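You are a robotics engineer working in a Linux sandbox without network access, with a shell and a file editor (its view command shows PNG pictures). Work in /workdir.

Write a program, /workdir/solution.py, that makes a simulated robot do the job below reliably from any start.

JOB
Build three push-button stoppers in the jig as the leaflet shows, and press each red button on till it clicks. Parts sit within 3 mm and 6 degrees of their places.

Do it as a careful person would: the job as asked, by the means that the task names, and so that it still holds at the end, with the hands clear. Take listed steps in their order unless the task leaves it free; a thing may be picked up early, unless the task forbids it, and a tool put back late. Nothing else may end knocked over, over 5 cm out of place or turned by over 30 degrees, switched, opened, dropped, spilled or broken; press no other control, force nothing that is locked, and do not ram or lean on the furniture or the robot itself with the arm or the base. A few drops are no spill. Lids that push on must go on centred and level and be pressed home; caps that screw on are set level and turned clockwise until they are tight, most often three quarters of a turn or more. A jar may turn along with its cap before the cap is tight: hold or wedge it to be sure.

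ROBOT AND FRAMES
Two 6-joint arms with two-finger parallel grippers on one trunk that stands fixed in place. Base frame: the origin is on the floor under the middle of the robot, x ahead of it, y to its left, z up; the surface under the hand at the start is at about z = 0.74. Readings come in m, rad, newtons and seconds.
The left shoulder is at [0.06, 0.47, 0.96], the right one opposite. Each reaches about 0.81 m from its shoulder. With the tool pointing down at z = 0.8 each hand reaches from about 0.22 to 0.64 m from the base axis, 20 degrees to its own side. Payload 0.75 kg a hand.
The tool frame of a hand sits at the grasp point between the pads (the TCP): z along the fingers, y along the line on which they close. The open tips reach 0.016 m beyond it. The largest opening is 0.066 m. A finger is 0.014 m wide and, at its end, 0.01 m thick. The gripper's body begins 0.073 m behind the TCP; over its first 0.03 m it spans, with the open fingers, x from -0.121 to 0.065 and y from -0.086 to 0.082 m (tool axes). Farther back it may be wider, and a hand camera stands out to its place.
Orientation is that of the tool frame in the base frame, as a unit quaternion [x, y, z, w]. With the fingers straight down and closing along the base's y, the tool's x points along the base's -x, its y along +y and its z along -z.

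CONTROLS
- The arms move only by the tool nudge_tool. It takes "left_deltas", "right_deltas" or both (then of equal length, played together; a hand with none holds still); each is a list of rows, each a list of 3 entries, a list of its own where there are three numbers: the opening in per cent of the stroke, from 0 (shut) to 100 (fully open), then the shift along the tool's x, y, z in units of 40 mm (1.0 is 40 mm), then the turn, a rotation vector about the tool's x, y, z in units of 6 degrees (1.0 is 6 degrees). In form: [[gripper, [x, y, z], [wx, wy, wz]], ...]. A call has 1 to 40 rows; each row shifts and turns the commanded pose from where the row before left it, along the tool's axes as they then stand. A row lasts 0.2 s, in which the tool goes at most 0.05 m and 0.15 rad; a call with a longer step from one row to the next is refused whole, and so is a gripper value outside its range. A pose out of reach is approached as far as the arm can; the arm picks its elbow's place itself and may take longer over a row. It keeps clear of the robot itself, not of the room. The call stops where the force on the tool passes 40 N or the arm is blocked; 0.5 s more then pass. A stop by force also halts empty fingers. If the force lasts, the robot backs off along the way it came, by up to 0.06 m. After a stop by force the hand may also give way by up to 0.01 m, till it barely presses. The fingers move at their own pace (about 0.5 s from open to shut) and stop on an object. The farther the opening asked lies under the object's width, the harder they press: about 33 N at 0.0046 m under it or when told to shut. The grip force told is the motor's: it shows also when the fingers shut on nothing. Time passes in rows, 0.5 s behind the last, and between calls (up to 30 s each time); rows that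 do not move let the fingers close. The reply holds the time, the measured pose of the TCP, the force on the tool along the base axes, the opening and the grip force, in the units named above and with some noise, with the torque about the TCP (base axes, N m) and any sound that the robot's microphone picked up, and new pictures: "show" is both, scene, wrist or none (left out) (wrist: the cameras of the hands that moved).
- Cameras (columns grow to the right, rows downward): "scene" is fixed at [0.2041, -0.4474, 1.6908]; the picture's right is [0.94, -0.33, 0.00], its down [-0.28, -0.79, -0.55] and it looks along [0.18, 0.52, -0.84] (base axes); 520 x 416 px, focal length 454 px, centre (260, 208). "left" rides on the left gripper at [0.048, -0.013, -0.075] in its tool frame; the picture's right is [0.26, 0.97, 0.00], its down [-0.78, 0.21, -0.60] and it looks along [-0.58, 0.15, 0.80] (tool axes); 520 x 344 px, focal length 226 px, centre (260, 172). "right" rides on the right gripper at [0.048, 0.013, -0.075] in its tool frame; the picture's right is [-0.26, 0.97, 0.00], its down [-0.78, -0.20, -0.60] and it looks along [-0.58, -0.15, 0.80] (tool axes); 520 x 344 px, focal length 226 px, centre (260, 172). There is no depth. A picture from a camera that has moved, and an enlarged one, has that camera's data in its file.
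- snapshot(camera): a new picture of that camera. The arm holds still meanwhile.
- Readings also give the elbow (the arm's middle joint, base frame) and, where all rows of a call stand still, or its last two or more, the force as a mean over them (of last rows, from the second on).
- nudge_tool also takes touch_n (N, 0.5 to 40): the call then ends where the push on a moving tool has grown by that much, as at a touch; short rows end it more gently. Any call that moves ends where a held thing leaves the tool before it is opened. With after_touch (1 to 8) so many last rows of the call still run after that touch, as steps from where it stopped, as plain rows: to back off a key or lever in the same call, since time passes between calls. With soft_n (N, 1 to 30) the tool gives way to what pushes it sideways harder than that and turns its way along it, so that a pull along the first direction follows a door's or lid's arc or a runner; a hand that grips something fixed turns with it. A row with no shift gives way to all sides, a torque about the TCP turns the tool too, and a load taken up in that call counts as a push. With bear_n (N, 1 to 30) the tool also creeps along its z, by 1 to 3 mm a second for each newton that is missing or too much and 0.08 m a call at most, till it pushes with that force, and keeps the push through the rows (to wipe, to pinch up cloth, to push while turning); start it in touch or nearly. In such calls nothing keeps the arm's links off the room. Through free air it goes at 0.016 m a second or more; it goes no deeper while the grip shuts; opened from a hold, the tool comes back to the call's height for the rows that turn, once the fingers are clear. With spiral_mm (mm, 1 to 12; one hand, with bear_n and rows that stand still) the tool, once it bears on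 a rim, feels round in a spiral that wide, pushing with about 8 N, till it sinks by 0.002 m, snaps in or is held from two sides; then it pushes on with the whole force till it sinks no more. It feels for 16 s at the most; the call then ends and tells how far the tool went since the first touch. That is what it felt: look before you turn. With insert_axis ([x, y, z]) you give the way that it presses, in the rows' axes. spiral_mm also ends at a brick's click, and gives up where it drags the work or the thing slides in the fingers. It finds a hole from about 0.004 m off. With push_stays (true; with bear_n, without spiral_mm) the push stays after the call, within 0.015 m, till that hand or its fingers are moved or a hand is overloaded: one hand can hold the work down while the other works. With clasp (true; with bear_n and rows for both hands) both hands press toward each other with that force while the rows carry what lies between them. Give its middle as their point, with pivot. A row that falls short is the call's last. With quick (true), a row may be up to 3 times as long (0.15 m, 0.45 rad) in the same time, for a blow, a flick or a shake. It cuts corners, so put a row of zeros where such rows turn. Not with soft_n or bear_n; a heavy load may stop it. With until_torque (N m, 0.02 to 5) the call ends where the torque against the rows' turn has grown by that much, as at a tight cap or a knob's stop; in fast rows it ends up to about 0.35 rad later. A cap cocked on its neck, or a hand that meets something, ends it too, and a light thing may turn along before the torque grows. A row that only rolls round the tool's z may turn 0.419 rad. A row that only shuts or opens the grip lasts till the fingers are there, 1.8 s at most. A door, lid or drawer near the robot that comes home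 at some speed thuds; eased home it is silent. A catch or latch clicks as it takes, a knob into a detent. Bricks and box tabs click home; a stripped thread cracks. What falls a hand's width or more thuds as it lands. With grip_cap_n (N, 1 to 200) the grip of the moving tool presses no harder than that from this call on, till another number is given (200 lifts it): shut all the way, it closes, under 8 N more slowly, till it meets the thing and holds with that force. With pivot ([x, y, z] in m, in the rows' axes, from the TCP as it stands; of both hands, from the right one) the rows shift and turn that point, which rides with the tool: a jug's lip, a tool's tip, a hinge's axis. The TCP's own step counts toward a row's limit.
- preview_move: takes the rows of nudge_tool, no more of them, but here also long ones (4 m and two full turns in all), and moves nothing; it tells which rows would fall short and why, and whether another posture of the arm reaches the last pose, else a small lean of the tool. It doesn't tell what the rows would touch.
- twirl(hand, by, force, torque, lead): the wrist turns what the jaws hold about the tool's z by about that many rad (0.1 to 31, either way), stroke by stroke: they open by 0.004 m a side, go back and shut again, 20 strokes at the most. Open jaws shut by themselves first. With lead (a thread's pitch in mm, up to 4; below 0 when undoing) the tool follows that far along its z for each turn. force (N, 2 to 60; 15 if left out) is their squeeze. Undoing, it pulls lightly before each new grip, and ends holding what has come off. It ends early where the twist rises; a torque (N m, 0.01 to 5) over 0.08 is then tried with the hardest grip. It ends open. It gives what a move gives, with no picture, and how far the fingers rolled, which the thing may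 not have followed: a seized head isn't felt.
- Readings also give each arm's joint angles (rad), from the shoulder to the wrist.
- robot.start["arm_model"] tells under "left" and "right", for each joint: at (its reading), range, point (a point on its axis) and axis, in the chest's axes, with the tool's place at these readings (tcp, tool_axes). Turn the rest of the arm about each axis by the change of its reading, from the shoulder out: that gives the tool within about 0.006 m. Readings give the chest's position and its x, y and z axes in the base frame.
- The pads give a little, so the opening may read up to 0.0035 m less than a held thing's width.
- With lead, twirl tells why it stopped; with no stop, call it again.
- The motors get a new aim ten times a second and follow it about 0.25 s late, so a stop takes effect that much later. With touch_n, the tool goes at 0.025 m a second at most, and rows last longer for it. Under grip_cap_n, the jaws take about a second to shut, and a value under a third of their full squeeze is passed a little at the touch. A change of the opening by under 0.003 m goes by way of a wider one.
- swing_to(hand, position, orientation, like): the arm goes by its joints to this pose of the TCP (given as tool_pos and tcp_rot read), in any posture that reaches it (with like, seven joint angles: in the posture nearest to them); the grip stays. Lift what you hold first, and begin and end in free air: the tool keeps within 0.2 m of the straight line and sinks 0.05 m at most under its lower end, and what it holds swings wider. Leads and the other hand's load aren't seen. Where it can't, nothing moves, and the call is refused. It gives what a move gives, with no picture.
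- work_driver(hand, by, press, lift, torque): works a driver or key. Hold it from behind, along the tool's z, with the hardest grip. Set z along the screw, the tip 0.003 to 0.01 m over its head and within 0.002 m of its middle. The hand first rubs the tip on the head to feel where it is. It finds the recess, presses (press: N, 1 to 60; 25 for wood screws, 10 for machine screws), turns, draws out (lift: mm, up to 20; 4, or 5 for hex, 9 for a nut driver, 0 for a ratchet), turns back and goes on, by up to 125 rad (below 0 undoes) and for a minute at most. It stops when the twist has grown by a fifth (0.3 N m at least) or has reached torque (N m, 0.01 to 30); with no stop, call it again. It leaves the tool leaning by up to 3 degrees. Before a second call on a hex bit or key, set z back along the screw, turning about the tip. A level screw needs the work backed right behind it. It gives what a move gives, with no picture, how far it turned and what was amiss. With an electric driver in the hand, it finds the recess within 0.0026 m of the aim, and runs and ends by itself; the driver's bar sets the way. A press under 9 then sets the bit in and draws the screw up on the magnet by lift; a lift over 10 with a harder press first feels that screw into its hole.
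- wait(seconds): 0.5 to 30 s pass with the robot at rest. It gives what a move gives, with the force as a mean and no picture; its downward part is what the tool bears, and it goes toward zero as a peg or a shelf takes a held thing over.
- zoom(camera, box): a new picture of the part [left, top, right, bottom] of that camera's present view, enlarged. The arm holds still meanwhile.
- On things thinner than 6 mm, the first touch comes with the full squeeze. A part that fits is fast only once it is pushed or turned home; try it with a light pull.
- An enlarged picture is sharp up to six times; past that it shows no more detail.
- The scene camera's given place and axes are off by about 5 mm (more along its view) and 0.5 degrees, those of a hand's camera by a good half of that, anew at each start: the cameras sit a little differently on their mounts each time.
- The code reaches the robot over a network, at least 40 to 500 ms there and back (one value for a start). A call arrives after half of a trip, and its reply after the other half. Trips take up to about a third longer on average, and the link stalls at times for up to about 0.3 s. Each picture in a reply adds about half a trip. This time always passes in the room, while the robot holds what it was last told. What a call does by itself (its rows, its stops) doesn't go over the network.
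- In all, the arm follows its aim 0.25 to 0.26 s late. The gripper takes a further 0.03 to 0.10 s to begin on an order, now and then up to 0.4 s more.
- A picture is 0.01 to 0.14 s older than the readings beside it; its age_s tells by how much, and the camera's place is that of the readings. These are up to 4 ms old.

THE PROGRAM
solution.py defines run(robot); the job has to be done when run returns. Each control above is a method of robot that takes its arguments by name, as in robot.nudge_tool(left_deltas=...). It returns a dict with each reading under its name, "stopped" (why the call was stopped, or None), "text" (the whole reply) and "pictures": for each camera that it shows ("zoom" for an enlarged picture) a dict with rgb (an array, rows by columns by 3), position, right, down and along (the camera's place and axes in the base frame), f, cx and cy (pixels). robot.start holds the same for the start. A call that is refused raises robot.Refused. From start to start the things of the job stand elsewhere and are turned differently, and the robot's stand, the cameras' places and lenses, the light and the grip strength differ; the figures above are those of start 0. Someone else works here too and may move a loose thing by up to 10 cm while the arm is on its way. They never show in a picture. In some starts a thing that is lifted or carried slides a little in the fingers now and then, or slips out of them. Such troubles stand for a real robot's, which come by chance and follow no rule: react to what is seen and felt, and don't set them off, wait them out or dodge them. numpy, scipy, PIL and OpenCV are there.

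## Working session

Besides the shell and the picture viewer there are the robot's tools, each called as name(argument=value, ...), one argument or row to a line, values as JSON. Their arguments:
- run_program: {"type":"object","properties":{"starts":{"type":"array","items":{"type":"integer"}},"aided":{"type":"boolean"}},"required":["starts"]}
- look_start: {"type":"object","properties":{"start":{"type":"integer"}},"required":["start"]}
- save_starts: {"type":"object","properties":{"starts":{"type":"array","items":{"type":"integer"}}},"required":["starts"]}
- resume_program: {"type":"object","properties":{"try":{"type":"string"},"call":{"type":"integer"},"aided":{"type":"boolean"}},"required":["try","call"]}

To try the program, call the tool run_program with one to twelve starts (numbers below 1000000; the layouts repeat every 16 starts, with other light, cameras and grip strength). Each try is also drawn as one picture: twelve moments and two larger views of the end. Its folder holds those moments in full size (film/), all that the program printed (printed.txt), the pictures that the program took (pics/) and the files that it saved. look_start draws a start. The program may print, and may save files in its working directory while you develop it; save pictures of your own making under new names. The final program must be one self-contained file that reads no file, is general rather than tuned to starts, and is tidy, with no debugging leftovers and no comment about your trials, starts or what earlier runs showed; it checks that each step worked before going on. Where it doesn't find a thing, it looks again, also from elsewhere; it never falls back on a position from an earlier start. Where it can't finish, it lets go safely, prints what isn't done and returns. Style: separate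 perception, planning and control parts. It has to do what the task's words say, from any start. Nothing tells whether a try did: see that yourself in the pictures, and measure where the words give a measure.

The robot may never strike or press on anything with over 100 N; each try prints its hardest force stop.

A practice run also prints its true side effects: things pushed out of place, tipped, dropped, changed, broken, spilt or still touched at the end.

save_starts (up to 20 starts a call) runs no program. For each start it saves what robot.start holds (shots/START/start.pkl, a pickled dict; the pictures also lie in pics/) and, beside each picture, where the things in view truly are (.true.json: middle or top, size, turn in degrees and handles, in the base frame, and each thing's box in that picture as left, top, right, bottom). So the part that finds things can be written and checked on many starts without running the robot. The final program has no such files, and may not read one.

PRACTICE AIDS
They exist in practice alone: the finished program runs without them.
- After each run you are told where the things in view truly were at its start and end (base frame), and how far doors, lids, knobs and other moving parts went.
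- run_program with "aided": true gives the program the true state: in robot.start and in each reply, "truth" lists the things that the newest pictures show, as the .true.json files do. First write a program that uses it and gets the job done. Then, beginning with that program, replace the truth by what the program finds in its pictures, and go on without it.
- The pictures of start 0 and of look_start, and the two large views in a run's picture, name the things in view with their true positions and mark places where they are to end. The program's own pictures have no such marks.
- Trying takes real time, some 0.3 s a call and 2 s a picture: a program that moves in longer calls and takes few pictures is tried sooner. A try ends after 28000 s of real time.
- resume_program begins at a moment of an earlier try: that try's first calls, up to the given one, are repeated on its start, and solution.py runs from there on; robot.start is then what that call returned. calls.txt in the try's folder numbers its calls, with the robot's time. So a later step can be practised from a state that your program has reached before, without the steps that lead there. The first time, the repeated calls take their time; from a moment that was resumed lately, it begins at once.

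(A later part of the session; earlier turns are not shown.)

```bash
cd /workdir && ls && wc -l src/*.py && cat build.sh
```

```text
__pycache__
build.sh
dev
mont.py
pics
runs
shots
solution.py
src
start0
tmp
   25 src/00_head.py
  120 src/10_things.py
  186 src/20_robot.py
  424 src/30_perception.py
  183 src/40_planning.py
  149 src/50_control.py
  180 src/55_handling.py
  162 src/60_job.py
 1429 total
#!/bin/bash
# ./build.sh final | ./build.sh [extra files]  (development build with logging)
cd /workdir
if [ "$1" = final ]; then cat src/[0-9]*.py > solution.py; else
{ cat src/[0-9]*.py "$@"; echo; echo "_SPIED_F='locate in_hand in_stack find_jig calibrate find_parts'.split(); _SPIED_M=[('Arm',n) for n in 'plunge lower move come_clear'.split()]+[('Assembly',n) for n in 'advance survey look_closely study_nests'.split()]+[('Handling',n) for n in 'carry_out pick grasp enter put put_back reseat settle inspect press'.split()]"; cat dev/shim.py; } > solution.py; fi
python3 -m py_compile solution.py && wc -l solution.py
```

```bash
cd /workdir && cat src/00_head.py src/10_things.py src/20_robot.py
```

```text
"""Builds three push-button stoppers in the jig, in the leaflet's order.

The file has five parts: the things, the robot's geometry, perception, planning and control.
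Lengths are in metres and angles in radians. Places are given in the jig frame: its origin
lies on the table under the middle nest, y runs along the nests and z points up.
"""
from dataclasses import dataclass, field, replace
from itertools import combinations, permutations, product

import cv2
import numpy as np
from scipy.ndimage import maximum_filter
from scipy.optimize import least_squares
from scipy.spatial.transform import Rotation

MM = 0.001
DEG = np.pi / 180
UP = np.array([0.0, 0.0, 1.0])
SIDES = ("left", "right")


class Setback(Exception):
    """A step did not come out as planned; the caller may look again and retry."""


# ======================================================================================
# The things
# ======================================================================================

@dataclass(frozen=True)
class Shape:
    """A solid of revolution about z, in millimetres.

    rims: the sharp circles as (radius, height), the plainest first.
    walls: the upright walls whose flanks show, as (radius, bottom, top).
    rings: the matter that blocks the view, as (inner radius, outer radius, bottom, top).
    coiled: it is wound of wire, so that its rims only tell which way its edges run.
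    """
    rims: tuple
    walls: tuple
    rings: tuple
    coiled: bool = False

    @property
    def radius(self):
        return max(ring[1] for ring in self.rings) * MM

    @property
    def height(self):
        return max(ring[3] for ring in self.rings) * MM


NEST = Shape(rims=((34, 30.5), (27.4, 30.5), (25.5, 28.5), (34, 8)), walls=((34, 8, 30.5),),
             rings=((27.4, 34, 28.5, 30.5), (25.5, 34, 0, 28.5)))
NESTS = np.array([[0, -85, 0], [0, 0, 0], [0, 85, 0]]) * MM
PLATE = np.array([45, 140]) * MM            # half the jig plate's size
BENCH = np.array([[-143, -425], [320, 530]]) * MM       # the corners of this job's part of the table


def ramp(values, start, end):
    return np.clip((values - start) / (end - start), 0, 1)


def red(r, g, b):
    return ramp((r - g - abs(g - b)) / (r + 1), 0.05, 0.25)


def blue(r, g, b):
    return ramp((b - r) / (b + 1), 0.15, 0.35) * ramp((b - g) / (b + 1), -0.1, 0.05)


def black(r, g, b):
    return ramp(np.maximum(r, g), 85, 45)


def grey(r, g, b):
    return ramp(np.ptp([r, g, b], axis=0) / (np.max([r, g, b], axis=0) + 30), 0.4, 0.25)


def white(r, g, b):
    return grey(r, g, b) * ramp(g, 70, 110)


@dataclass(frozen=True, eq=False)
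class Kind:
    """One of a stopper's five parts."""
    name: str
    shape: Shape
    colour: callable                        # how well a pixel suits the part, from 0 to 1
    face: tuple                             # the ring that shows this colour: two radii and a height, in mm
    width: float                            # across, where it is gripped
    grip: float                             # the height of the fingers' lowest corner over its foot
    entry: float                            # the height of its foot where it meets the nest or the stem,
    release: float                          # to which it is lowered,
    seat: float                             # and where it belongs


VALVE = Kind("valve", Shape(rims=((20.5, 3), (4, 3), (2.8, 50.7), (4, 49.5)), walls=((4, 3, 49.5),),
                            rings=((0, 20.5, 0, 3), (0, 4, 3, 49.5), (0, 2.8, 49.5, 50.7))),
             white, (5, 18, 3), *np.array([8, 24, 16, 13, 13.6]) * MM)
SEAL = Kind("seal", Shape(rims=((22.5, 3), (22.5, 0), (8.5, 3), (8.5, 11.2), (4.5, 11.2)), walls=((8.5, 3, 11.2),),
                          rings=((4.5, 22.5, 0, 3), (4.5, 8.5, 3, 11.2))),
            blue, (10, 20, 3), *np.array([17, 4.3, 64.3, 26, 18.4]) * MM)
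BODY = Kind("body", Shape(rims=((29, 38.3), (27.5, 39.8), (20.5, 39.8), (29, 27.3), (24.6, 0)),
                          walls=((29, 27.3, 38.3), (24.6, 0, 27.3)),
                          rings=((20.5, 29, 27.3, 38.3), (20.5, 27.5, 38.3, 39.8), (20.5, 24.6, 0, 27.3),
                                 (4.5, 20.5, 0, 13))),
            black, (8, 19, 38.3), *np.array([58, 22, 57, 22, 21.2]) * MM)
SPRING = Kind("spring", Shape(rims=tuple(product((7.3, 6.5), np.linspace(0.8, 20.4, 9))), walls=((7.5, 1, 20),),
                              rings=((6.5, 7.3, 0, 21),), coiled=True),
              grey, (0, 7, 11), *np.array([16, 12, 64.3, 53.5, 35]) * MM)
BUTTON = Kind("button", Shape(rims=((16.5, 10.5), (15, 12), (16.5, 0)), walls=((16.5, 0, 10.5),),
                              rings=((0, 16.5, 0, 10.5), (0, 15, 10.5, 12))),
              red, (0, 15, 10.5), *np.array([33, 4.8, 62, 53, 58]) * MM)
KINDS = (VALVE, SEAL, BODY, SPRING, BUTTON)             # in the leaflet's order


@dataclass(eq=False)
class Part:
    """A loose part: the place on the table under its middle and, if it has fallen over, where its top points."""
    kind: Kind
    place: np.ndarray
    fallen: float = None

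    @property
    def pose(self):
        """The frame of its shape."""
        if self.fallen is None:
            return Pose(self.place)
        shape, axes = self.kind.shape, turn(self.fallen * UP) @ turn([0, 90 * DEG, 0])
        return Pose(self.place + shape.radius * UP - shape.height / 2 * axes[:, 2], axes)


@dataclass(eq=False)
class Stack:
    """A nest, the line that its parts go on, and the parts that are in it."""
    nest: np.ndarray
    place: np.ndarray
    kinds: list = field(default_factory=list)

    @property
    def height(self):
        return max([NEST.height] + [kind.seat + kind.shape.height for kind in self.kinds])


# ======================================================================================
# The robot's geometry
# ======================================================================================

JOINTS = [0, 1, 3, 4, 5, 6]                 # the readings that belong to the six driven joints
WAIST, SHOULDER, ELBOW, FOREARM, PITCH, ROLL = range(6)
FINGERTIP = np.array([0, 0, 16]) * MM       # between the fingers' ends, in the tool frame
FULL_OPENING = 66 * MM
TABLE_GUESS = 0.74
BASE_CORNER = np.array([0.185, 0.835])      # the upper front edge of the slab that carries the arms: x, z


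def turn(vector):
    return Rotation.from_rotvec(vector).as_matrix()


def turn_between(start, end):
    """The rotation vector, in the outer frame, that takes one set of axes to another."""
    return Rotation.from_matrix(end @ start.T).as_rotvec()


def unit(vectors):
    return vectors / (np.linalg.norm(vectors, axis=-1, keepdims=True) + 1e-12)


@dataclass(frozen=True)
class Pose:
    place: np.ndarray
    axes: np.ndarray = field(default_factory=lambda: np.eye(3))

    def __matmul__(self, inner):
        return Pose(self.out(inner.place), self.axes @ inner.axes)

    def out(self, points):
        """Points of this frame, in the outer frame."""
        return points @ self.axes.T + self.place

    def into(self, points):
        """Points of the outer frame, in this frame."""
        return (points - self.place) @ self.axes

    def inverse(self):
        return Pose(-self.place @ self.axes, self.axes.T)

    def moved(self, shift, twist=(0, 0, 0)):
        return Pose(self.place + shift, turn(twist) @ self.axes)


# A finger's cross-sections in millimetres, tip first: z, its two ends along x, its two faces along y.
FINGER = ((15.5, -0.7, 9.1, 0, 1.4), (-4.5, -4.7, 13.1, 0, 10), (-62, -17, 24, 5, 38))


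def finger_corners(opening):
    """For each finger the corners of its cross-sections, in the tool frame."""
    return np.array([[(x, side * (opening / MM / 2 + y), z) for z, far, near, inner, outer in FINGER
                      for x, y in ((near, outer), (near, inner), (far, inner), (far, outer))]
                     for side in (-1, 1)]) * MM


class Chain:
    """One arm's links as the robot itself reckons them, in the base frame."""

    def __init__(self, start, side):
        model = start["arm_model"][side]
        chest = np.array(start["chest position"])
        self.side = side
        self.rest = np.array(model["at"])[JOINTS]
        self.points = np.array(model["point"])[JOINTS] + chest
        self.lines = unit(np.array(model["axis"])[JOINTS])
        self.tool = Pose(np.array(model["tcp"]) + chest,
                         Rotation.from_matrix(np.array(model["tool_axes"]).T).as_matrix())

    def unfold(self, q):
        """The tool's pose, and a point on and the direction of each joint's axis."""
        link, points, lines = Pose(np.zeros(3)), [], []
        for point, spin in zip(self.points, turn(self.lines * (q - self.rest)[:, None])):
            points.append(link.out(point))
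            lines.append(link.axes @ self.lines[len(lines)])
            link = link @ Pose(point - spin @ point, spin)
        return link @ self.tool, np.array(points), np.array(lines)

    def forward(self, q):
        return self.unfold(q)[0]

    def jacobian(self, q):
        """How the tool shifts (three rows) and turns (three rows) with each joint."""
        tool, points, lines = self.unfold(q)
        return np.vstack([np.cross(lines, tool.place - points).T, lines.T])

    def wrist(self, pose):
        """The way from the shoulder to the wrist for a pose of the tool."""
        return pose.out(self.tool.into(self.points[PITCH])) - self.points[SHOULDER]

    def inverse(self, pose):
        """The joint angles, elbow up and wrist bent down, for a pose or the nearest one in reach."""
        upper = self.points[ELBOW] - self.points[SHOULDER]
        fore = self.points[PITCH] - self.points[ELBOW]
        a, b, wrist = np.linalg.norm(upper), np.linalg.norm(fore), self.wrist(pose)
        span = np.clip(np.linalg.norm(wrist), 0.15, a + b - 2 * MM)
        pose = pose.moved(span * unit(wrist) - wrist)

        def dip(vector):
            return np.arctan2(-vector[2], np.cross(self.lines[SHOULDER], UP) @ vector)

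        heading = np.cross(self.lines[SHOULDER], UP)
        q = self.rest.copy()
        q[WAIST] += (np.arctan2(wrist[1], wrist[0]) - np.arctan2(heading[1], heading[0])) * self.lines[WAIST][2]
        q[SHOULDER] += (np.arcsin(-unit(wrist)[2]) - dip(upper)
                        - np.arccos((a * a + span * span - b * b) / (2 * a * span)))
        q[ELBOW] += np.arccos((span * span - a * a - b * b) / (2 * a * b)) - (dip(fore) - dip(upper))
        q[FOREARM:] = 0
        _, points, lines = self.unfold(q)
        forearm, finger = unit(points[PITCH] - points[ELBOW]), pose.axes[:, 2]
        across = np.cross(forearm, finger)
        q[FOREARM] = np.arctan2(np.cross(lines[PITCH], across) @ lines[FOREARM], lines[PITCH] @ across)
        q[PITCH] = np.arccos(np.clip(forearm @ finger, -1, 1))
        tool, _, lines = self.unfold(q)
        q[ROLL] = turn_between(tool.axes, pose.axes) @ lines[ROLL]
        for _ in range(3):
            tool = self.forward(q)
            miss = np.r_[pose.place - tool.place, turn_between(tool.axes, pose.axes)]
            q += np.linalg.lstsq(self.jacobian(q), miss, rcond=1e-3)[0]
        return q

    def read(self, reply):
        """The joint angles of a reply, sharpened by the more finely told place of the tool."""
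        q = np.array(reply[self.side + "_joint angles"])[JOINTS]
        miss = np.array(reply[self.side + "_tool_pos"]) - self.forward(q).place
        rows = self.jacobian(q)[:3]
        return q + rows.T @ np.linalg.solve(rows @ rows.T + 0.03 * np.eye(3), miss)


@dataclass(frozen=True)
class Calibration:
    """Where a hand and its camera truly are, in the jig frame, for given joint readings."""
    chain: Chain
    mount: Pose                             # the camera in the tool frame, as told
    values: np.ndarray                      # laid out like DOUBT

    #                 base shift       base turn         joint offsets
    DOUBT = np.array([0.3, 0.3, 0.02, 0.004, 0.004, 0.5, 0.008, 0.008, 0.05, 0.05, 0.05,
                      # camera shift        camera turn          focal length
                      0.002, 0.002, 0.005, 0.005, 0.005, 0.005, 0.01])

    @classmethod
    def as_told(cls, start, side):
        chain, picture = Chain(start, side), start["pictures"][side]
        axes = Rotation.from_matrix(np.array([picture[k] for k in ("right", "down", "along")]).T).as_matrix()
        mount = chain.forward(chain.read(start)).inverse() @ Pose(np.array(picture["position"]), axes)
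        return cls(chain, mount, np.zeros(len(cls.DOUBT)))

    @property
    def base(self):
        return Pose(self.values[:3] - TABLE_GUESS * UP, turn(self.values[3:6]))

    @property
    def offsets(self):
        return np.r_[0, self.values[6:11]]

    @property
    def eye(self):
        """The camera in the tool frame."""
        return self.mount @ Pose(self.values[11:14], turn(self.values[14:17]))

    @property
    def lens(self):
        return 1 + self.values[17]

    @property
    def shoulder(self):
        return self.base.out(self.chain.points[SHOULDER])

    def about(self, jig):
        """This calibration with its frame moved to where the jig was found."""
        base = jig.inverse() @ self.base
        return replace(self, values=np.r_[base.place + TABLE_GUESS * UP, turn_between(np.eye(3), base.axes),
                                          self.values[6:]])

    def tool(self, q):
        return self.base @ self.chain.forward(q + self.offsets)

    def joints(self, pose):
        """The readings at which the tool truly has this pose."""
        return self.chain.inverse(self.base.inverse() @ pose) - self.offsets
```

```bash
cd /workdir && cat src/30_perception.py
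```

```text
# ======================================================================================
# Perception
# ======================================================================================

ARC = 6 * MM                                # outlines are matched in pieces of this length
ALONG_ARC = np.linspace(-0.4, 0.4, 5)


@dataclass(frozen=True, eq=False)
class Shot:
    """A picture of a hand's camera, with the joint readings and the opening it was taken at."""
    picture: dict
    q: np.ndarray
    opening: float


class View:
    """A shot, placed in the jig frame by a calibration."""

    def __init__(self, shot, calibration):
        self.shot = shot
        self.tool = calibration.tool(shot.q)
        self.eye = self.tool @ calibration.eye
        self.focal = shot.picture["f"] * calibration.lens
        self.centre = np.array([shot.picture["cx"], shot.picture["cy"]]) - 0.5
        self.rgb = np.float32(shot.picture["rgb"])
        self.tone = cv2.GaussianBlur(16 * np.sqrt(self.rgb + 8), (0, 0), 0.8)
        brightest = np.percentile(self.rgb[::3, ::3], 99.7, axis=(0, 1))
        self.glare = cv2.erode(np.float32(np.all(self.rgb > 0.94 * brightest, axis=2)), np.ones((2, 2)))
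        self.clear = np.ones(self.rgb.shape[:2], np.float32)
        for corners in finger_corners(shot.opening):
            hull = cv2.convexHull(np.int32(np.round(self.pixels(self.tool.out(corners)))))
            cv2.fillConvexPoly(self.clear, hull, 0)
        self.clear = cv2.erode(self.clear, np.ones((5, 5)), borderValue=0)

    def pixels(self, points):
        local = self.eye.into(points)
        return local[..., :2] / np.maximum(local[..., 2:], MM) * self.focal + self.centre

    def scale(self, point):
        """Pixels per metre at a point."""
        return self.focal / np.linalg.norm(point - self.eye.place)


def sample(image, pixels, border=cv2.BORDER_REPLICATE):
    flat = np.float32(pixels).reshape(len(pixels), -1, 2)
    values = cv2.remap(image, flat, None, cv2.INTER_LINEAR, borderMode=border)
    return values.reshape(pixels.shape[:-1] + image.shape[2:])


def edge_field(tone, faint):
    """Per pixel, the edge's strength (0 to 1) and that strength along the doubled angle of its normal."""
    across, down = (cv2.Sobel(tone, -1, *order, scale=1 / 8) for order in ((1, 0), (0, 1)))
    xx, yy, xy = ((a * b).sum(2) for a, b in ((across, across), (down, down), (across, down)))
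    return np.dstack([xx + yy, xx - yy, 2 * xy]) / (xx + yy + faint ** 2)[..., None]


def doubled(vectors):
    x, y = np.moveaxis(unit(vectors), -1, 0)
    return np.stack([x * x - y * y, 2 * x * y], -1)


# ---- outlines ------------------------------------------------------------------------

def pieces(start, end, length=ARC):
    """A straight edge, as pieces of five points each."""
    count = max(1, round(np.linalg.norm(end - start) / length))
    return start + ((np.arange(count)[:, None] + 0.5 + ALONG_ARC) / count)[..., None] * (end - start)


def hidden(points, eye, rings):
    """Which points of a solid of revolution the eye cannot see."""
    ray, skin = eye - points, 0.2 * MM
    nearest = -(points[..., :2] * ray[..., :2]).sum(-1) / (ray[..., :2] ** 2).sum(-1)
    covered = np.zeros(points.shape[:-1], bool)
    for inner, outer, bottom, top in np.array(rings) * MM:
        enter = np.maximum((bottom + skin - points[..., 2]) / ray[..., 2], 0)
        leave = (top - skin - points[..., 2]) / ray[..., 2]
        first, last, least = (np.linalg.norm(points[..., :2] + t[..., None] * ray[..., :2], axis=-1)
                              for t in (enter, leave, np.clip(nearest, enter, np.maximum(enter, leave))))
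        covered |= (leave > enter) & (least < outer - skin) & (np.maximum(first, last) > inner + skin)
    return covered


def outline(shape, eye):
    """The pieces of a shape's rims and flanks that an eye sees, all in the shape's frame."""
    arcs = []
    for radius, height in np.array(shape.rims) * MM:
        count = max(8, round(2 * np.pi * radius / ARC))
        angle = (np.arange(count)[:, None] + ALONG_ARC) * 2 * np.pi / count
        arcs.append(np.dstack([radius * np.cos(angle), radius * np.sin(angle), np.full_like(angle, height)]))
    for (radius, bottom, top), sign in product(np.array(shape.walls) * MM, (-1, 1)):
        angle = np.arctan2(eye[1], eye[0]) + sign * np.arccos(min(1, radius / np.linalg.norm(eye[:2])))
        flank = radius * np.array([np.cos(angle), np.sin(angle), 0])
        arcs.append(pieces(flank + bottom * UP, flank + top * UP))
    arcs = np.concatenate(arcs)
    return arcs[~hidden(arcs, eye, shape.rings).any(1)]


def finger_outline(opening):
    """The edges of the fingers' ends that stand against the background, about FINGERTIP."""
    arcs = []
    for corners in finger_corners(opening):
        near_outer, near_inner, far_inner, _, back_outer, _, back_inner, _ = corners[:8] - FINGERTIP
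        arcs += [pieces(*edge, ARC / 2)
                 for edge in ((near_outer, back_outer), (near_inner, far_inner), (far_inner, back_inner))]
    return np.concatenate(arcs)


# ---- fitting an outline to a picture -------------------------------------------------

@dataclass(frozen=True)
class Fit:
    pose: Pose
    sureness: np.ndarray                    # the inverse covariance of its place, from the picture alone
    support: float                          # the share of it in view, glare aside, that lies on an edge
    seen: float                             # the share of the outline that is in view


def normals(pixels):
    tangent = unit(np.gradient(pixels, axis=1))
    return tangent[..., ::-1] * [1, -1]


def disc(radius, spacing):
    steps = np.linspace(-radius, radius, 2 * int(radius / spacing) + 1)
    return np.array([point for point in product(steps, steps) if np.hypot(*point) <= radius])


def best_shift(view, pixels, reach):
    """The shift in the picture, by up to reach pixels, that lays most of an outline on edges."""
    blur = max(reach / 14, 0.7)
    edges = edge_field(cv2.GaussianBlur(view.tone, (0, 0), blur), 12 / blur)[..., 1:]
    shifts = disc(reach, blur)
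    score = (sample(edges, pixels + shifts[:, None, None]) * doubled(normals(pixels))).sum(-1).mean((1, 2))
    return shifts[np.argmax(score - 0.03 * (shifts ** 2).sum(1) / reach ** 2)]


def edge_offsets(view, pixels, reach):
    """How far along its normal each piece lies from the likeliest edge, and that edge's strength."""
    steps = np.arange(-reach - 1, reach + 1.1, 0.5)
    profile = sample(view.tone, pixels[:, None] + normals(pixels)[:, None] * steps[:, None, None]).mean(2)
    slope, steps = np.linalg.norm(profile[:, 2:] - profile[:, :-2], axis=2), steps[2:-2]
    before, here, after = slope[:, :-2], slope[:, 1:-1], slope[:, 2:]
    merit = np.where((here >= before) & (here > after), np.minimum(here, 15) / (1 + (2 * steps / reach) ** 2), 0)
    best = np.arange(len(pixels)), merit.argmax(1)
    between = 0.25 * (before - after) / np.minimum(before - 2 * here + after, -1e-6)
    return steps[best[1]] + between[best], np.where(merit[best] > 0, here[best], 0)


def fit_outline(view, arcs, guess, doubt, reach, mask=None):
    """Moves an outline from a guessed pose onto the picture's edges.

    doubt: how far the guess may be off, along and about its own axes; reach: how far to search.
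    """
    shown = sample(view.clear if mask is None else mask, view.pixels(guess.out(arcs)), cv2.BORDER_CONSTANT)
    seen, arcs = np.mean(shown.min(1) > 0.5), arcs[shown.min(1) > 0.5]
    if len(arcs) < 6:
        return Fit(guess, np.zeros((3, 3)), 0.0, seen)

    def placed(change):
        return guess @ Pose(change[:3], turn(change[3:]))

    change, scale = np.zeros(6), view.scale(guess.place)
    shift, grain = best_shift(view, view.pixels(guess.out(arcs)), reach * scale), max(0.5, 0.12 * MM * scale)
    for spread in (3, 2, 1.5, 1, 1, 1):
        pixels = view.pixels(placed(change).out(arcs))
        normal = normals(pixels)[:, 2]
        offset, strength = edge_offsets(view, pixels + shift, np.ceil(3 * grain * np.sqrt(spread)))
        weight = np.clip(strength / 4 - 0.3, 0, 1) / (1 + (offset / (grain * spread)) ** 2) / grain ** 2
        rows = np.stack([((view.pixels(placed(change + step).out(arcs[:, 2])) - pixels[:, 2]) * normal).sum(1)
                         for step in 1e-5 * np.eye(6)], 1) / 1e-5
        told, prior = rows.T * weight @ rows, np.diag(np.asarray(doubt, float) ** -2)
        change += np.linalg.solve(told + prior, rows.T * weight @ (offset + normal @ shift) - prior @ change)
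        shift = np.zeros(2)
    on_edge = (strength > 2) & (np.abs(offset) < 2 * grain)
    support = on_edge.sum() / max(np.sum(on_edge | (sample(view.glare, pixels).mean(1) < 0.6)), len(arcs) / 2)
    return Fit(placed(change), guess.axes @ told[:3, :3] @ guess.axes.T, support, seen)


def fit_coils(view, arcs, guess, doubt, reach):
    """Moves a spring to where the picture has edges along its wires and calm around it."""
    middle = guess.out(arcs).mean((0, 1))
    wires, scale = view.pixels(guess.out(arcs))[:, ::2], view.scale(middle)
    hull = cv2.convexHull(np.float32(wires.reshape(-1, 2)))[:, 0]
    border = np.concatenate([np.linspace(a, b, 1 + int(np.linalg.norm(b - a) / (2 * MM * scale)), endpoint=False)
                             for a, b in zip(hull, np.roll(hull, -1, 0))])
    calm = border + normals(border[None])[0] * (1.3 * MM * scale + 1.5)
    edges = cv2.GaussianBlur(edge_field(view.tone, 7), (0, 0), 0.35 * MM * scale)
    shifts = disc(reach * scale, max(0.7, max(0.3 * MM, reach / 20) * scale))

    def around(pixels):
        pixels = pixels.reshape(-1, 2) + shifts[:, None]
        shown = sample(view.clear, pixels, cv2.BORDER_CONSTANT)
        return sample(edges, pixels) * (shown / (shown.mean(1, keepdims=True) + 0.1))[..., None]

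    along = np.c_[np.full(wires.size // 2, 0.5), doubled(normals(wires)).reshape(-1, 2)]
    score = (around(wires) * along).sum(2).mean(1) - around(calm)[..., 0].mean(1)
    rows = (view.pixels(middle + 1e-5 * guess.axes.T) - view.pixels(middle)) / 1e-5 / (0.3 * MM * scale)
    prior = np.diag(np.asarray(doubt[:3], float) ** -2)
    change = np.linalg.solve(rows @ rows.T + prior, rows @ shifts[score.argmax()] / (0.3 * MM * scale))
    seen = sample(view.clear, wires + shifts[score.argmax()], cv2.BORDER_CONSTANT).mean()
    return Fit(guess @ Pose(change), guess.axes @ rows @ rows.T @ guess.axes.T, 2 * score.max(), seen)


def fit_shape(view, shape, guess, doubt, reach):
    arcs = outline(shape, guess.into(view.eye.place))
    return (fit_coils if shape.coiled else fit_outline)(view, arcs, guess, doubt, reach)


# ---- searching the table -------------------------------------------------------------

class Raster:
    """A view, laid flat on level planes over a rectangle of the table."""

    def __init__(self, view, low, high, cell):
        self.view, self.cell, self.layers = view, cell, {}
        self.places = np.dstack(np.meshgrid(*(np.arange(a, b, cell) for a, b in zip(low, high)), 0))[..., :3]
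        self.sharp = cv2.GaussianBlur(view.tone, (0, 0), 0.4 * cell * view.scale(self.places.mean((0, 1))))

    def layer(self, height):
        """Where the plane at this height (in millimetres) is in view, its colours, and its edges."""
        if height not in self.layers:
            pixels = self.view.pixels(self.places + height * MM * UP)
            shown = sample(self.view.clear, pixels, cv2.BORDER_CONSTANT)
            self.layers[height] = shown, sample(self.view.rgb, pixels), edge_field(sample(self.sharp, pixels), 5)
        return self.layers[height]

    def band(self, inner, outer):
        """A ring between two radii (in millimetres) as a filter, and the directions within it."""
        inner, outer = inner * MM / self.cell, outer * MM / self.cell
        steps = np.arange(-int(outer) - 1, int(outer) + 2)
        offsets = np.dstack(np.meshgrid(steps, steps))
        distance = np.linalg.norm(offsets, axis=2)
        weights = np.clip(np.minimum(distance - inner, outer - distance) + 1, 0, 1)
        return weights / weights.sum(), offsets

    def mean(self, values, inner, outer, height):
        """For each place, the mean of values over the part of a ring that is in view, and that part."""
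        shown, (weights, _) = self.layer(height)[0], self.band(inner, outer)
        share = cv2.filter2D(shown, -1, weights, borderType=cv2.BORDER_CONSTANT)
        return cv2.filter2D(values * shown, -1, weights, borderType=cv2.BORDER_CONSTANT) / (share + 0.05), share

    def rim(self, radius, height):
        """For each place, how well a circle about it lies on edges (up to 1), and its share in view."""
        (shown, _, edges), (weights, offsets) = self.layer(height), self.band(radius, radius)
        share = self.mean(shown, radius, radius, height)[1]
        total = sum(cv2.filter2D(edges[..., 1 + k] * shown, -1, weights * doubled(offsets)[..., k],
                                 borderType=cv2.BORDER_CONSTANT) for k in range(2))
        return total / (share + 0.05), share


def evidence(raster, kind):
    """For each place, how much the view speaks for such a part standing there, and how well it sees it."""
    _, rgb, edges = raster.layer(kind.face[2])
    colour, share = raster.mean(kind.colour(*np.moveaxis(rgb, 2, 0)), *kind.face)
    if not kind.shape.coiled:
        form, share = raster.rim(*kind.shape.rims[0])
        return colour * np.maximum(form, 0), share
    # Coils have no plain rim: they show as a knot of edges with calm around it.
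    knot, *direction = (raster.mean(edges[..., k], *kind.face)[0] for k in range(3))
    around = raster.mean(edges[..., 0], 15, 22, kind.face[2])[0]
    return colour * np.maximum(knot - 0.5 * np.hypot(*direction) - 0.7 * around, 0), share


def find_parts(views, low, high, cell=1.5 * MM, kinds=KINDS):
    """What the views together show standing within a rectangle: (score, kind, place), the best first."""
    totals, weights, found = dict.fromkeys(kinds, 0), dict.fromkeys(kinds, 0.1), []
    for view in views:
        raster = Raster(view, low, high, cell)
        steep = unit(view.eye.place - raster.places)[..., 2]
        for kind in kinds:
            score, share = evidence(raster, kind)
            trust = ramp(share, 0.4, 1) * steep ** 4
            totals[kind] += trust * cv2.GaussianBlur(cv2.dilate(np.float32(score), np.ones((3, 3))), (0, 0), 1)
            weights[kind] += trust
    for kind in kinds:
        score = np.where(np.all(np.abs(raster.places[..., :2]) < PLATE, axis=2), 0, totals[kind] / weights[kind])
        peaks = (score == maximum_filter(score, int(20 * MM / cell))) & (score > 0.12)
        found += [(value, kind, place) for value, place in zip(score[peaks], raster.places[peaks])]
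    return sorted(found, key=lambda item: -item[0])


def find_jig(view):
    """The likeliest pose of the jig in a view, and how much of its nests shows there (up to 3)."""
    under = view.eye.place[:2]
    raster = Raster(view, under - 0.3, under + 0.3, 1.5 * MM)
    rims = [np.prod(raster.rim(*rim), axis=0) for rim in NEST.rims[:2]]
    score = maximum_filter(np.minimum(*rims), 5)
    best = 0.0, None
    for heading, stretch in product(np.arange(-12, 13, 2) * DEG, (0.94, 1, 1.06)):
        axes = turn(heading * UP)
        total = sum(np.roll(score, -np.int32(np.round(stretch * (axes @ nest)[1::-1] / raster.cell)), (0, 1))
                    for nest in NESTS)
        if total.max() > best[0]:
            best = total.max(), Pose(raster.places.reshape(-1, 3)[total.argmax()], axes)
    return best


# ---- calibrating an arm --------------------------------------------------------------

@dataclass(frozen=True)
class Sighting:
    """A known point as the camera saw it. Without joint readings, the point is one of the tool."""
    q: np.ndarray
    point: np.ndarray
    seen: np.ndarray                        # in the camera's frame, at the told focal length
    weight: np.ndarray

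    @classmethod
    def of(cls, view, fit, q, point, calibration):
        seen = view.eye.into(fit.pose.place)
        spread = (4 * np.linalg.inv(view.eye.axes.T @ fit.sureness @ view.eye.axes + 100 * np.eye(3))
                  + np.outer(seen, seen) * 0.005 ** 2 + np.eye(3) * (0.3 * MM) ** 2)
        return cls(q, point, seen / [1, 1, calibration.lens], np.linalg.cholesky(np.linalg.inv(spread)).T)

    def miss(self, calibration):
        point = self.point if self.q is None else calibration.tool(self.q).into(self.point)
        return self.weight @ (calibration.eye.into(point) / [1, 1, calibration.lens] - self.seen)


def calibrate(calibration, sightings):
    """The calibration that best explains the sightings."""
    start = calibration.values / Calibration.DOUBT
    expected = np.zeros_like(start)
    expected[[0, 1, 5]] = start[[0, 1, 5]]              # the jig may stand anywhere on the table

    def misses(scaled):
        trial = replace(calibration, values=scaled * Calibration.DOUBT)
        errors = np.array([sighting.miss(trial) for sighting in sightings])
        return np.r_[(errors / (1 + (errors ** 2).sum(1, keepdims=True) / 9) ** 0.3).ravel(), scaled - expected]

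    best = least_squares(misses, start, ftol=1e-4).x
    return replace(calibration, values=best * Calibration.DOUBT)


def sight_fingers(shot, calibration):
    view = View(shot, calibration)
    tip = view.tool @ Pose(FINGERTIP)
    fit = max((fit_outline(view, finger_outline(shot.opening), tip.moved(depth * view.eye.axes[:, 2]),
                           [5 * MM] * 3 + [0.005] * 3, 7 * MM, mask=np.ones_like(view.clear))
               for depth in np.linspace(-10, 10, 7) * MM), key=lambda fit: fit.support)
    return [Sighting.of(view, fit, None, FINGERTIP, calibration)] if fit.support > 0.7 else []


def sight_nests(shot, calibration, reach):
    view, sightings = View(shot, calibration), []
    for nest in NESTS:
        fit = fit_shape(view, NEST, Pose(nest), [reach] * 3 + [0.005] * 3, reach)
        if fit.seen > 0.55 and fit.support > 0.55:
            sightings.append(Sighting.of(view, fit, shot.q, nest, calibration))
    return sightings


# ---- close looks ---------------------------------------------------------------------

def colour_share(view, kind, pose):
    """How much of a part's face, as far as it is in view, has the part's colour."""
    inner, outer, height = np.array(kind.face) * MM
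    points = np.array([(radius * np.cos(angle), radius * np.sin(angle), height)
                       for radius in np.linspace(inner, outer, 5) for angle in np.arange(0, 360, 10) * DEG])
    pixels = view.pixels(pose.out(points))[None]
    shown = sample(view.clear, pixels, cv2.BORDER_CONSTANT)
    return (kind.colour(*np.moveaxis(sample(view.rgb, pixels), 2, 0)) * shown).sum() / (shown.sum() + 1)


def locate(view, kind, near):
    """Where a part of this kind stands on the table, within about three centimetres of a place, or None."""
    if kind.shape.coiled:
        guesses = [near] + [near + turn(angle * DEG * UP) @ [20 * MM, 0, 0] for angle in range(0, 360, 60)]
        reach, enough = 12 * MM, 0.65
    else:
        found = find_parts([view], near[:2] - 60 * MM, near[:2] + 60 * MM, MM, [kind])
        guesses = [place for _, _, place in found if np.linalg.norm(place - near) < 30 * MM][:1]
        reach, enough = 4 * MM, 0.45
    fits = [fit_shape(view, kind.shape, Pose(guess), [reach, reach, MM, 0.005, 0.005, 0.005], reach)
            for guess in guesses]
    fits = [fit for fit in fits if fit.seen > 0.6 and fit.support > enough]
    return max(fits, key=lambda fit: fit.support).pose.place if fits else None


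def in_hand(view, kind, expected, doubt):
    """The fit of a held part, with its pose in the tool frame. The pads keep it in their middle plane.

    doubt: how far it may be from the expected pose, across and along its own axis.
    If it is not there, it may have slid down or swung about the line on which the fingers close.
    """
    pinch = Pose(min(kind.grip + 8 * MM, (kind.grip + kind.shape.height) / 2) * UP)

    def fit_from(slide, swing):
        guess = view.tool @ expected @ pinch.moved(-slide * UP, [0, swing, 0]) @ pinch.inverse()
        return fit_shape(view, kind.shape, guess,
                         [doubt[0], 0.2 * MM, doubt[1], 0.005, 0.06 if swing else 0.02, 0.005], 3.5 * MM)

    fit = fit_from(0, 0)
    if fit.support < 0.78:
        swings = () if kind.shape.coiled else (-30, -20, -10, 10, 20, 30)
        other = max([fit_from(slide * MM, 0) for slide in (4, 8, 12, 16)]
                    + [fit_from(0, swing * DEG) for swing in swings], key=lambda other: other.support)
        fit = other if other.support > fit.support + 0.15 else fit
    return replace(fit, pose=view.tool.inverse() @ fit.pose)


def in_stack(view, kind, stack):
    """The pose of a part that was put into a stack, at whichever height it has come to rest, or None."""
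    around = [(NEST, 0)] + [(other.shape, other.seat) for other in stack.kinds]

    def fit_at(height):
        rings = tuple((inner, outer, bottom + (seat - height) / MM, top + (seat - height) / MM)
                      for shape, seat in around for inner, outer, bottom, top in shape.rings)
        return fit_shape(view, replace(kind.shape, rings=kind.shape.rings + rings), Pose(stack.place + height * UP),
                         [MM, MM, 1.5 * MM, 0.02, 0.02, 0.005], 2.5 * MM)

    fit = fit_at(kind.seat)
    high = max((fit_at(height) for height in np.arange(kind.seat + 4 * MM, kind.entry + 4 * MM, 4 * MM)),
               key=lambda fit: fit.support)
    fit = high if high.support > fit.support + 0.15 else fit
    return fit.pose if min(fit.support, colour_share(view, kind, fit.pose)) > 0.47 else None


def seated(kind, pose, stack):
    """Whether a part lies where it belongs. A spring that is on the stem at all does."""
    offset = pose.place - stack.place
    return kind is SPRING or (np.hypot(*offset[:2]) < 3.5 * MM and offset[2] < kind.seat + 4 * MM)
```

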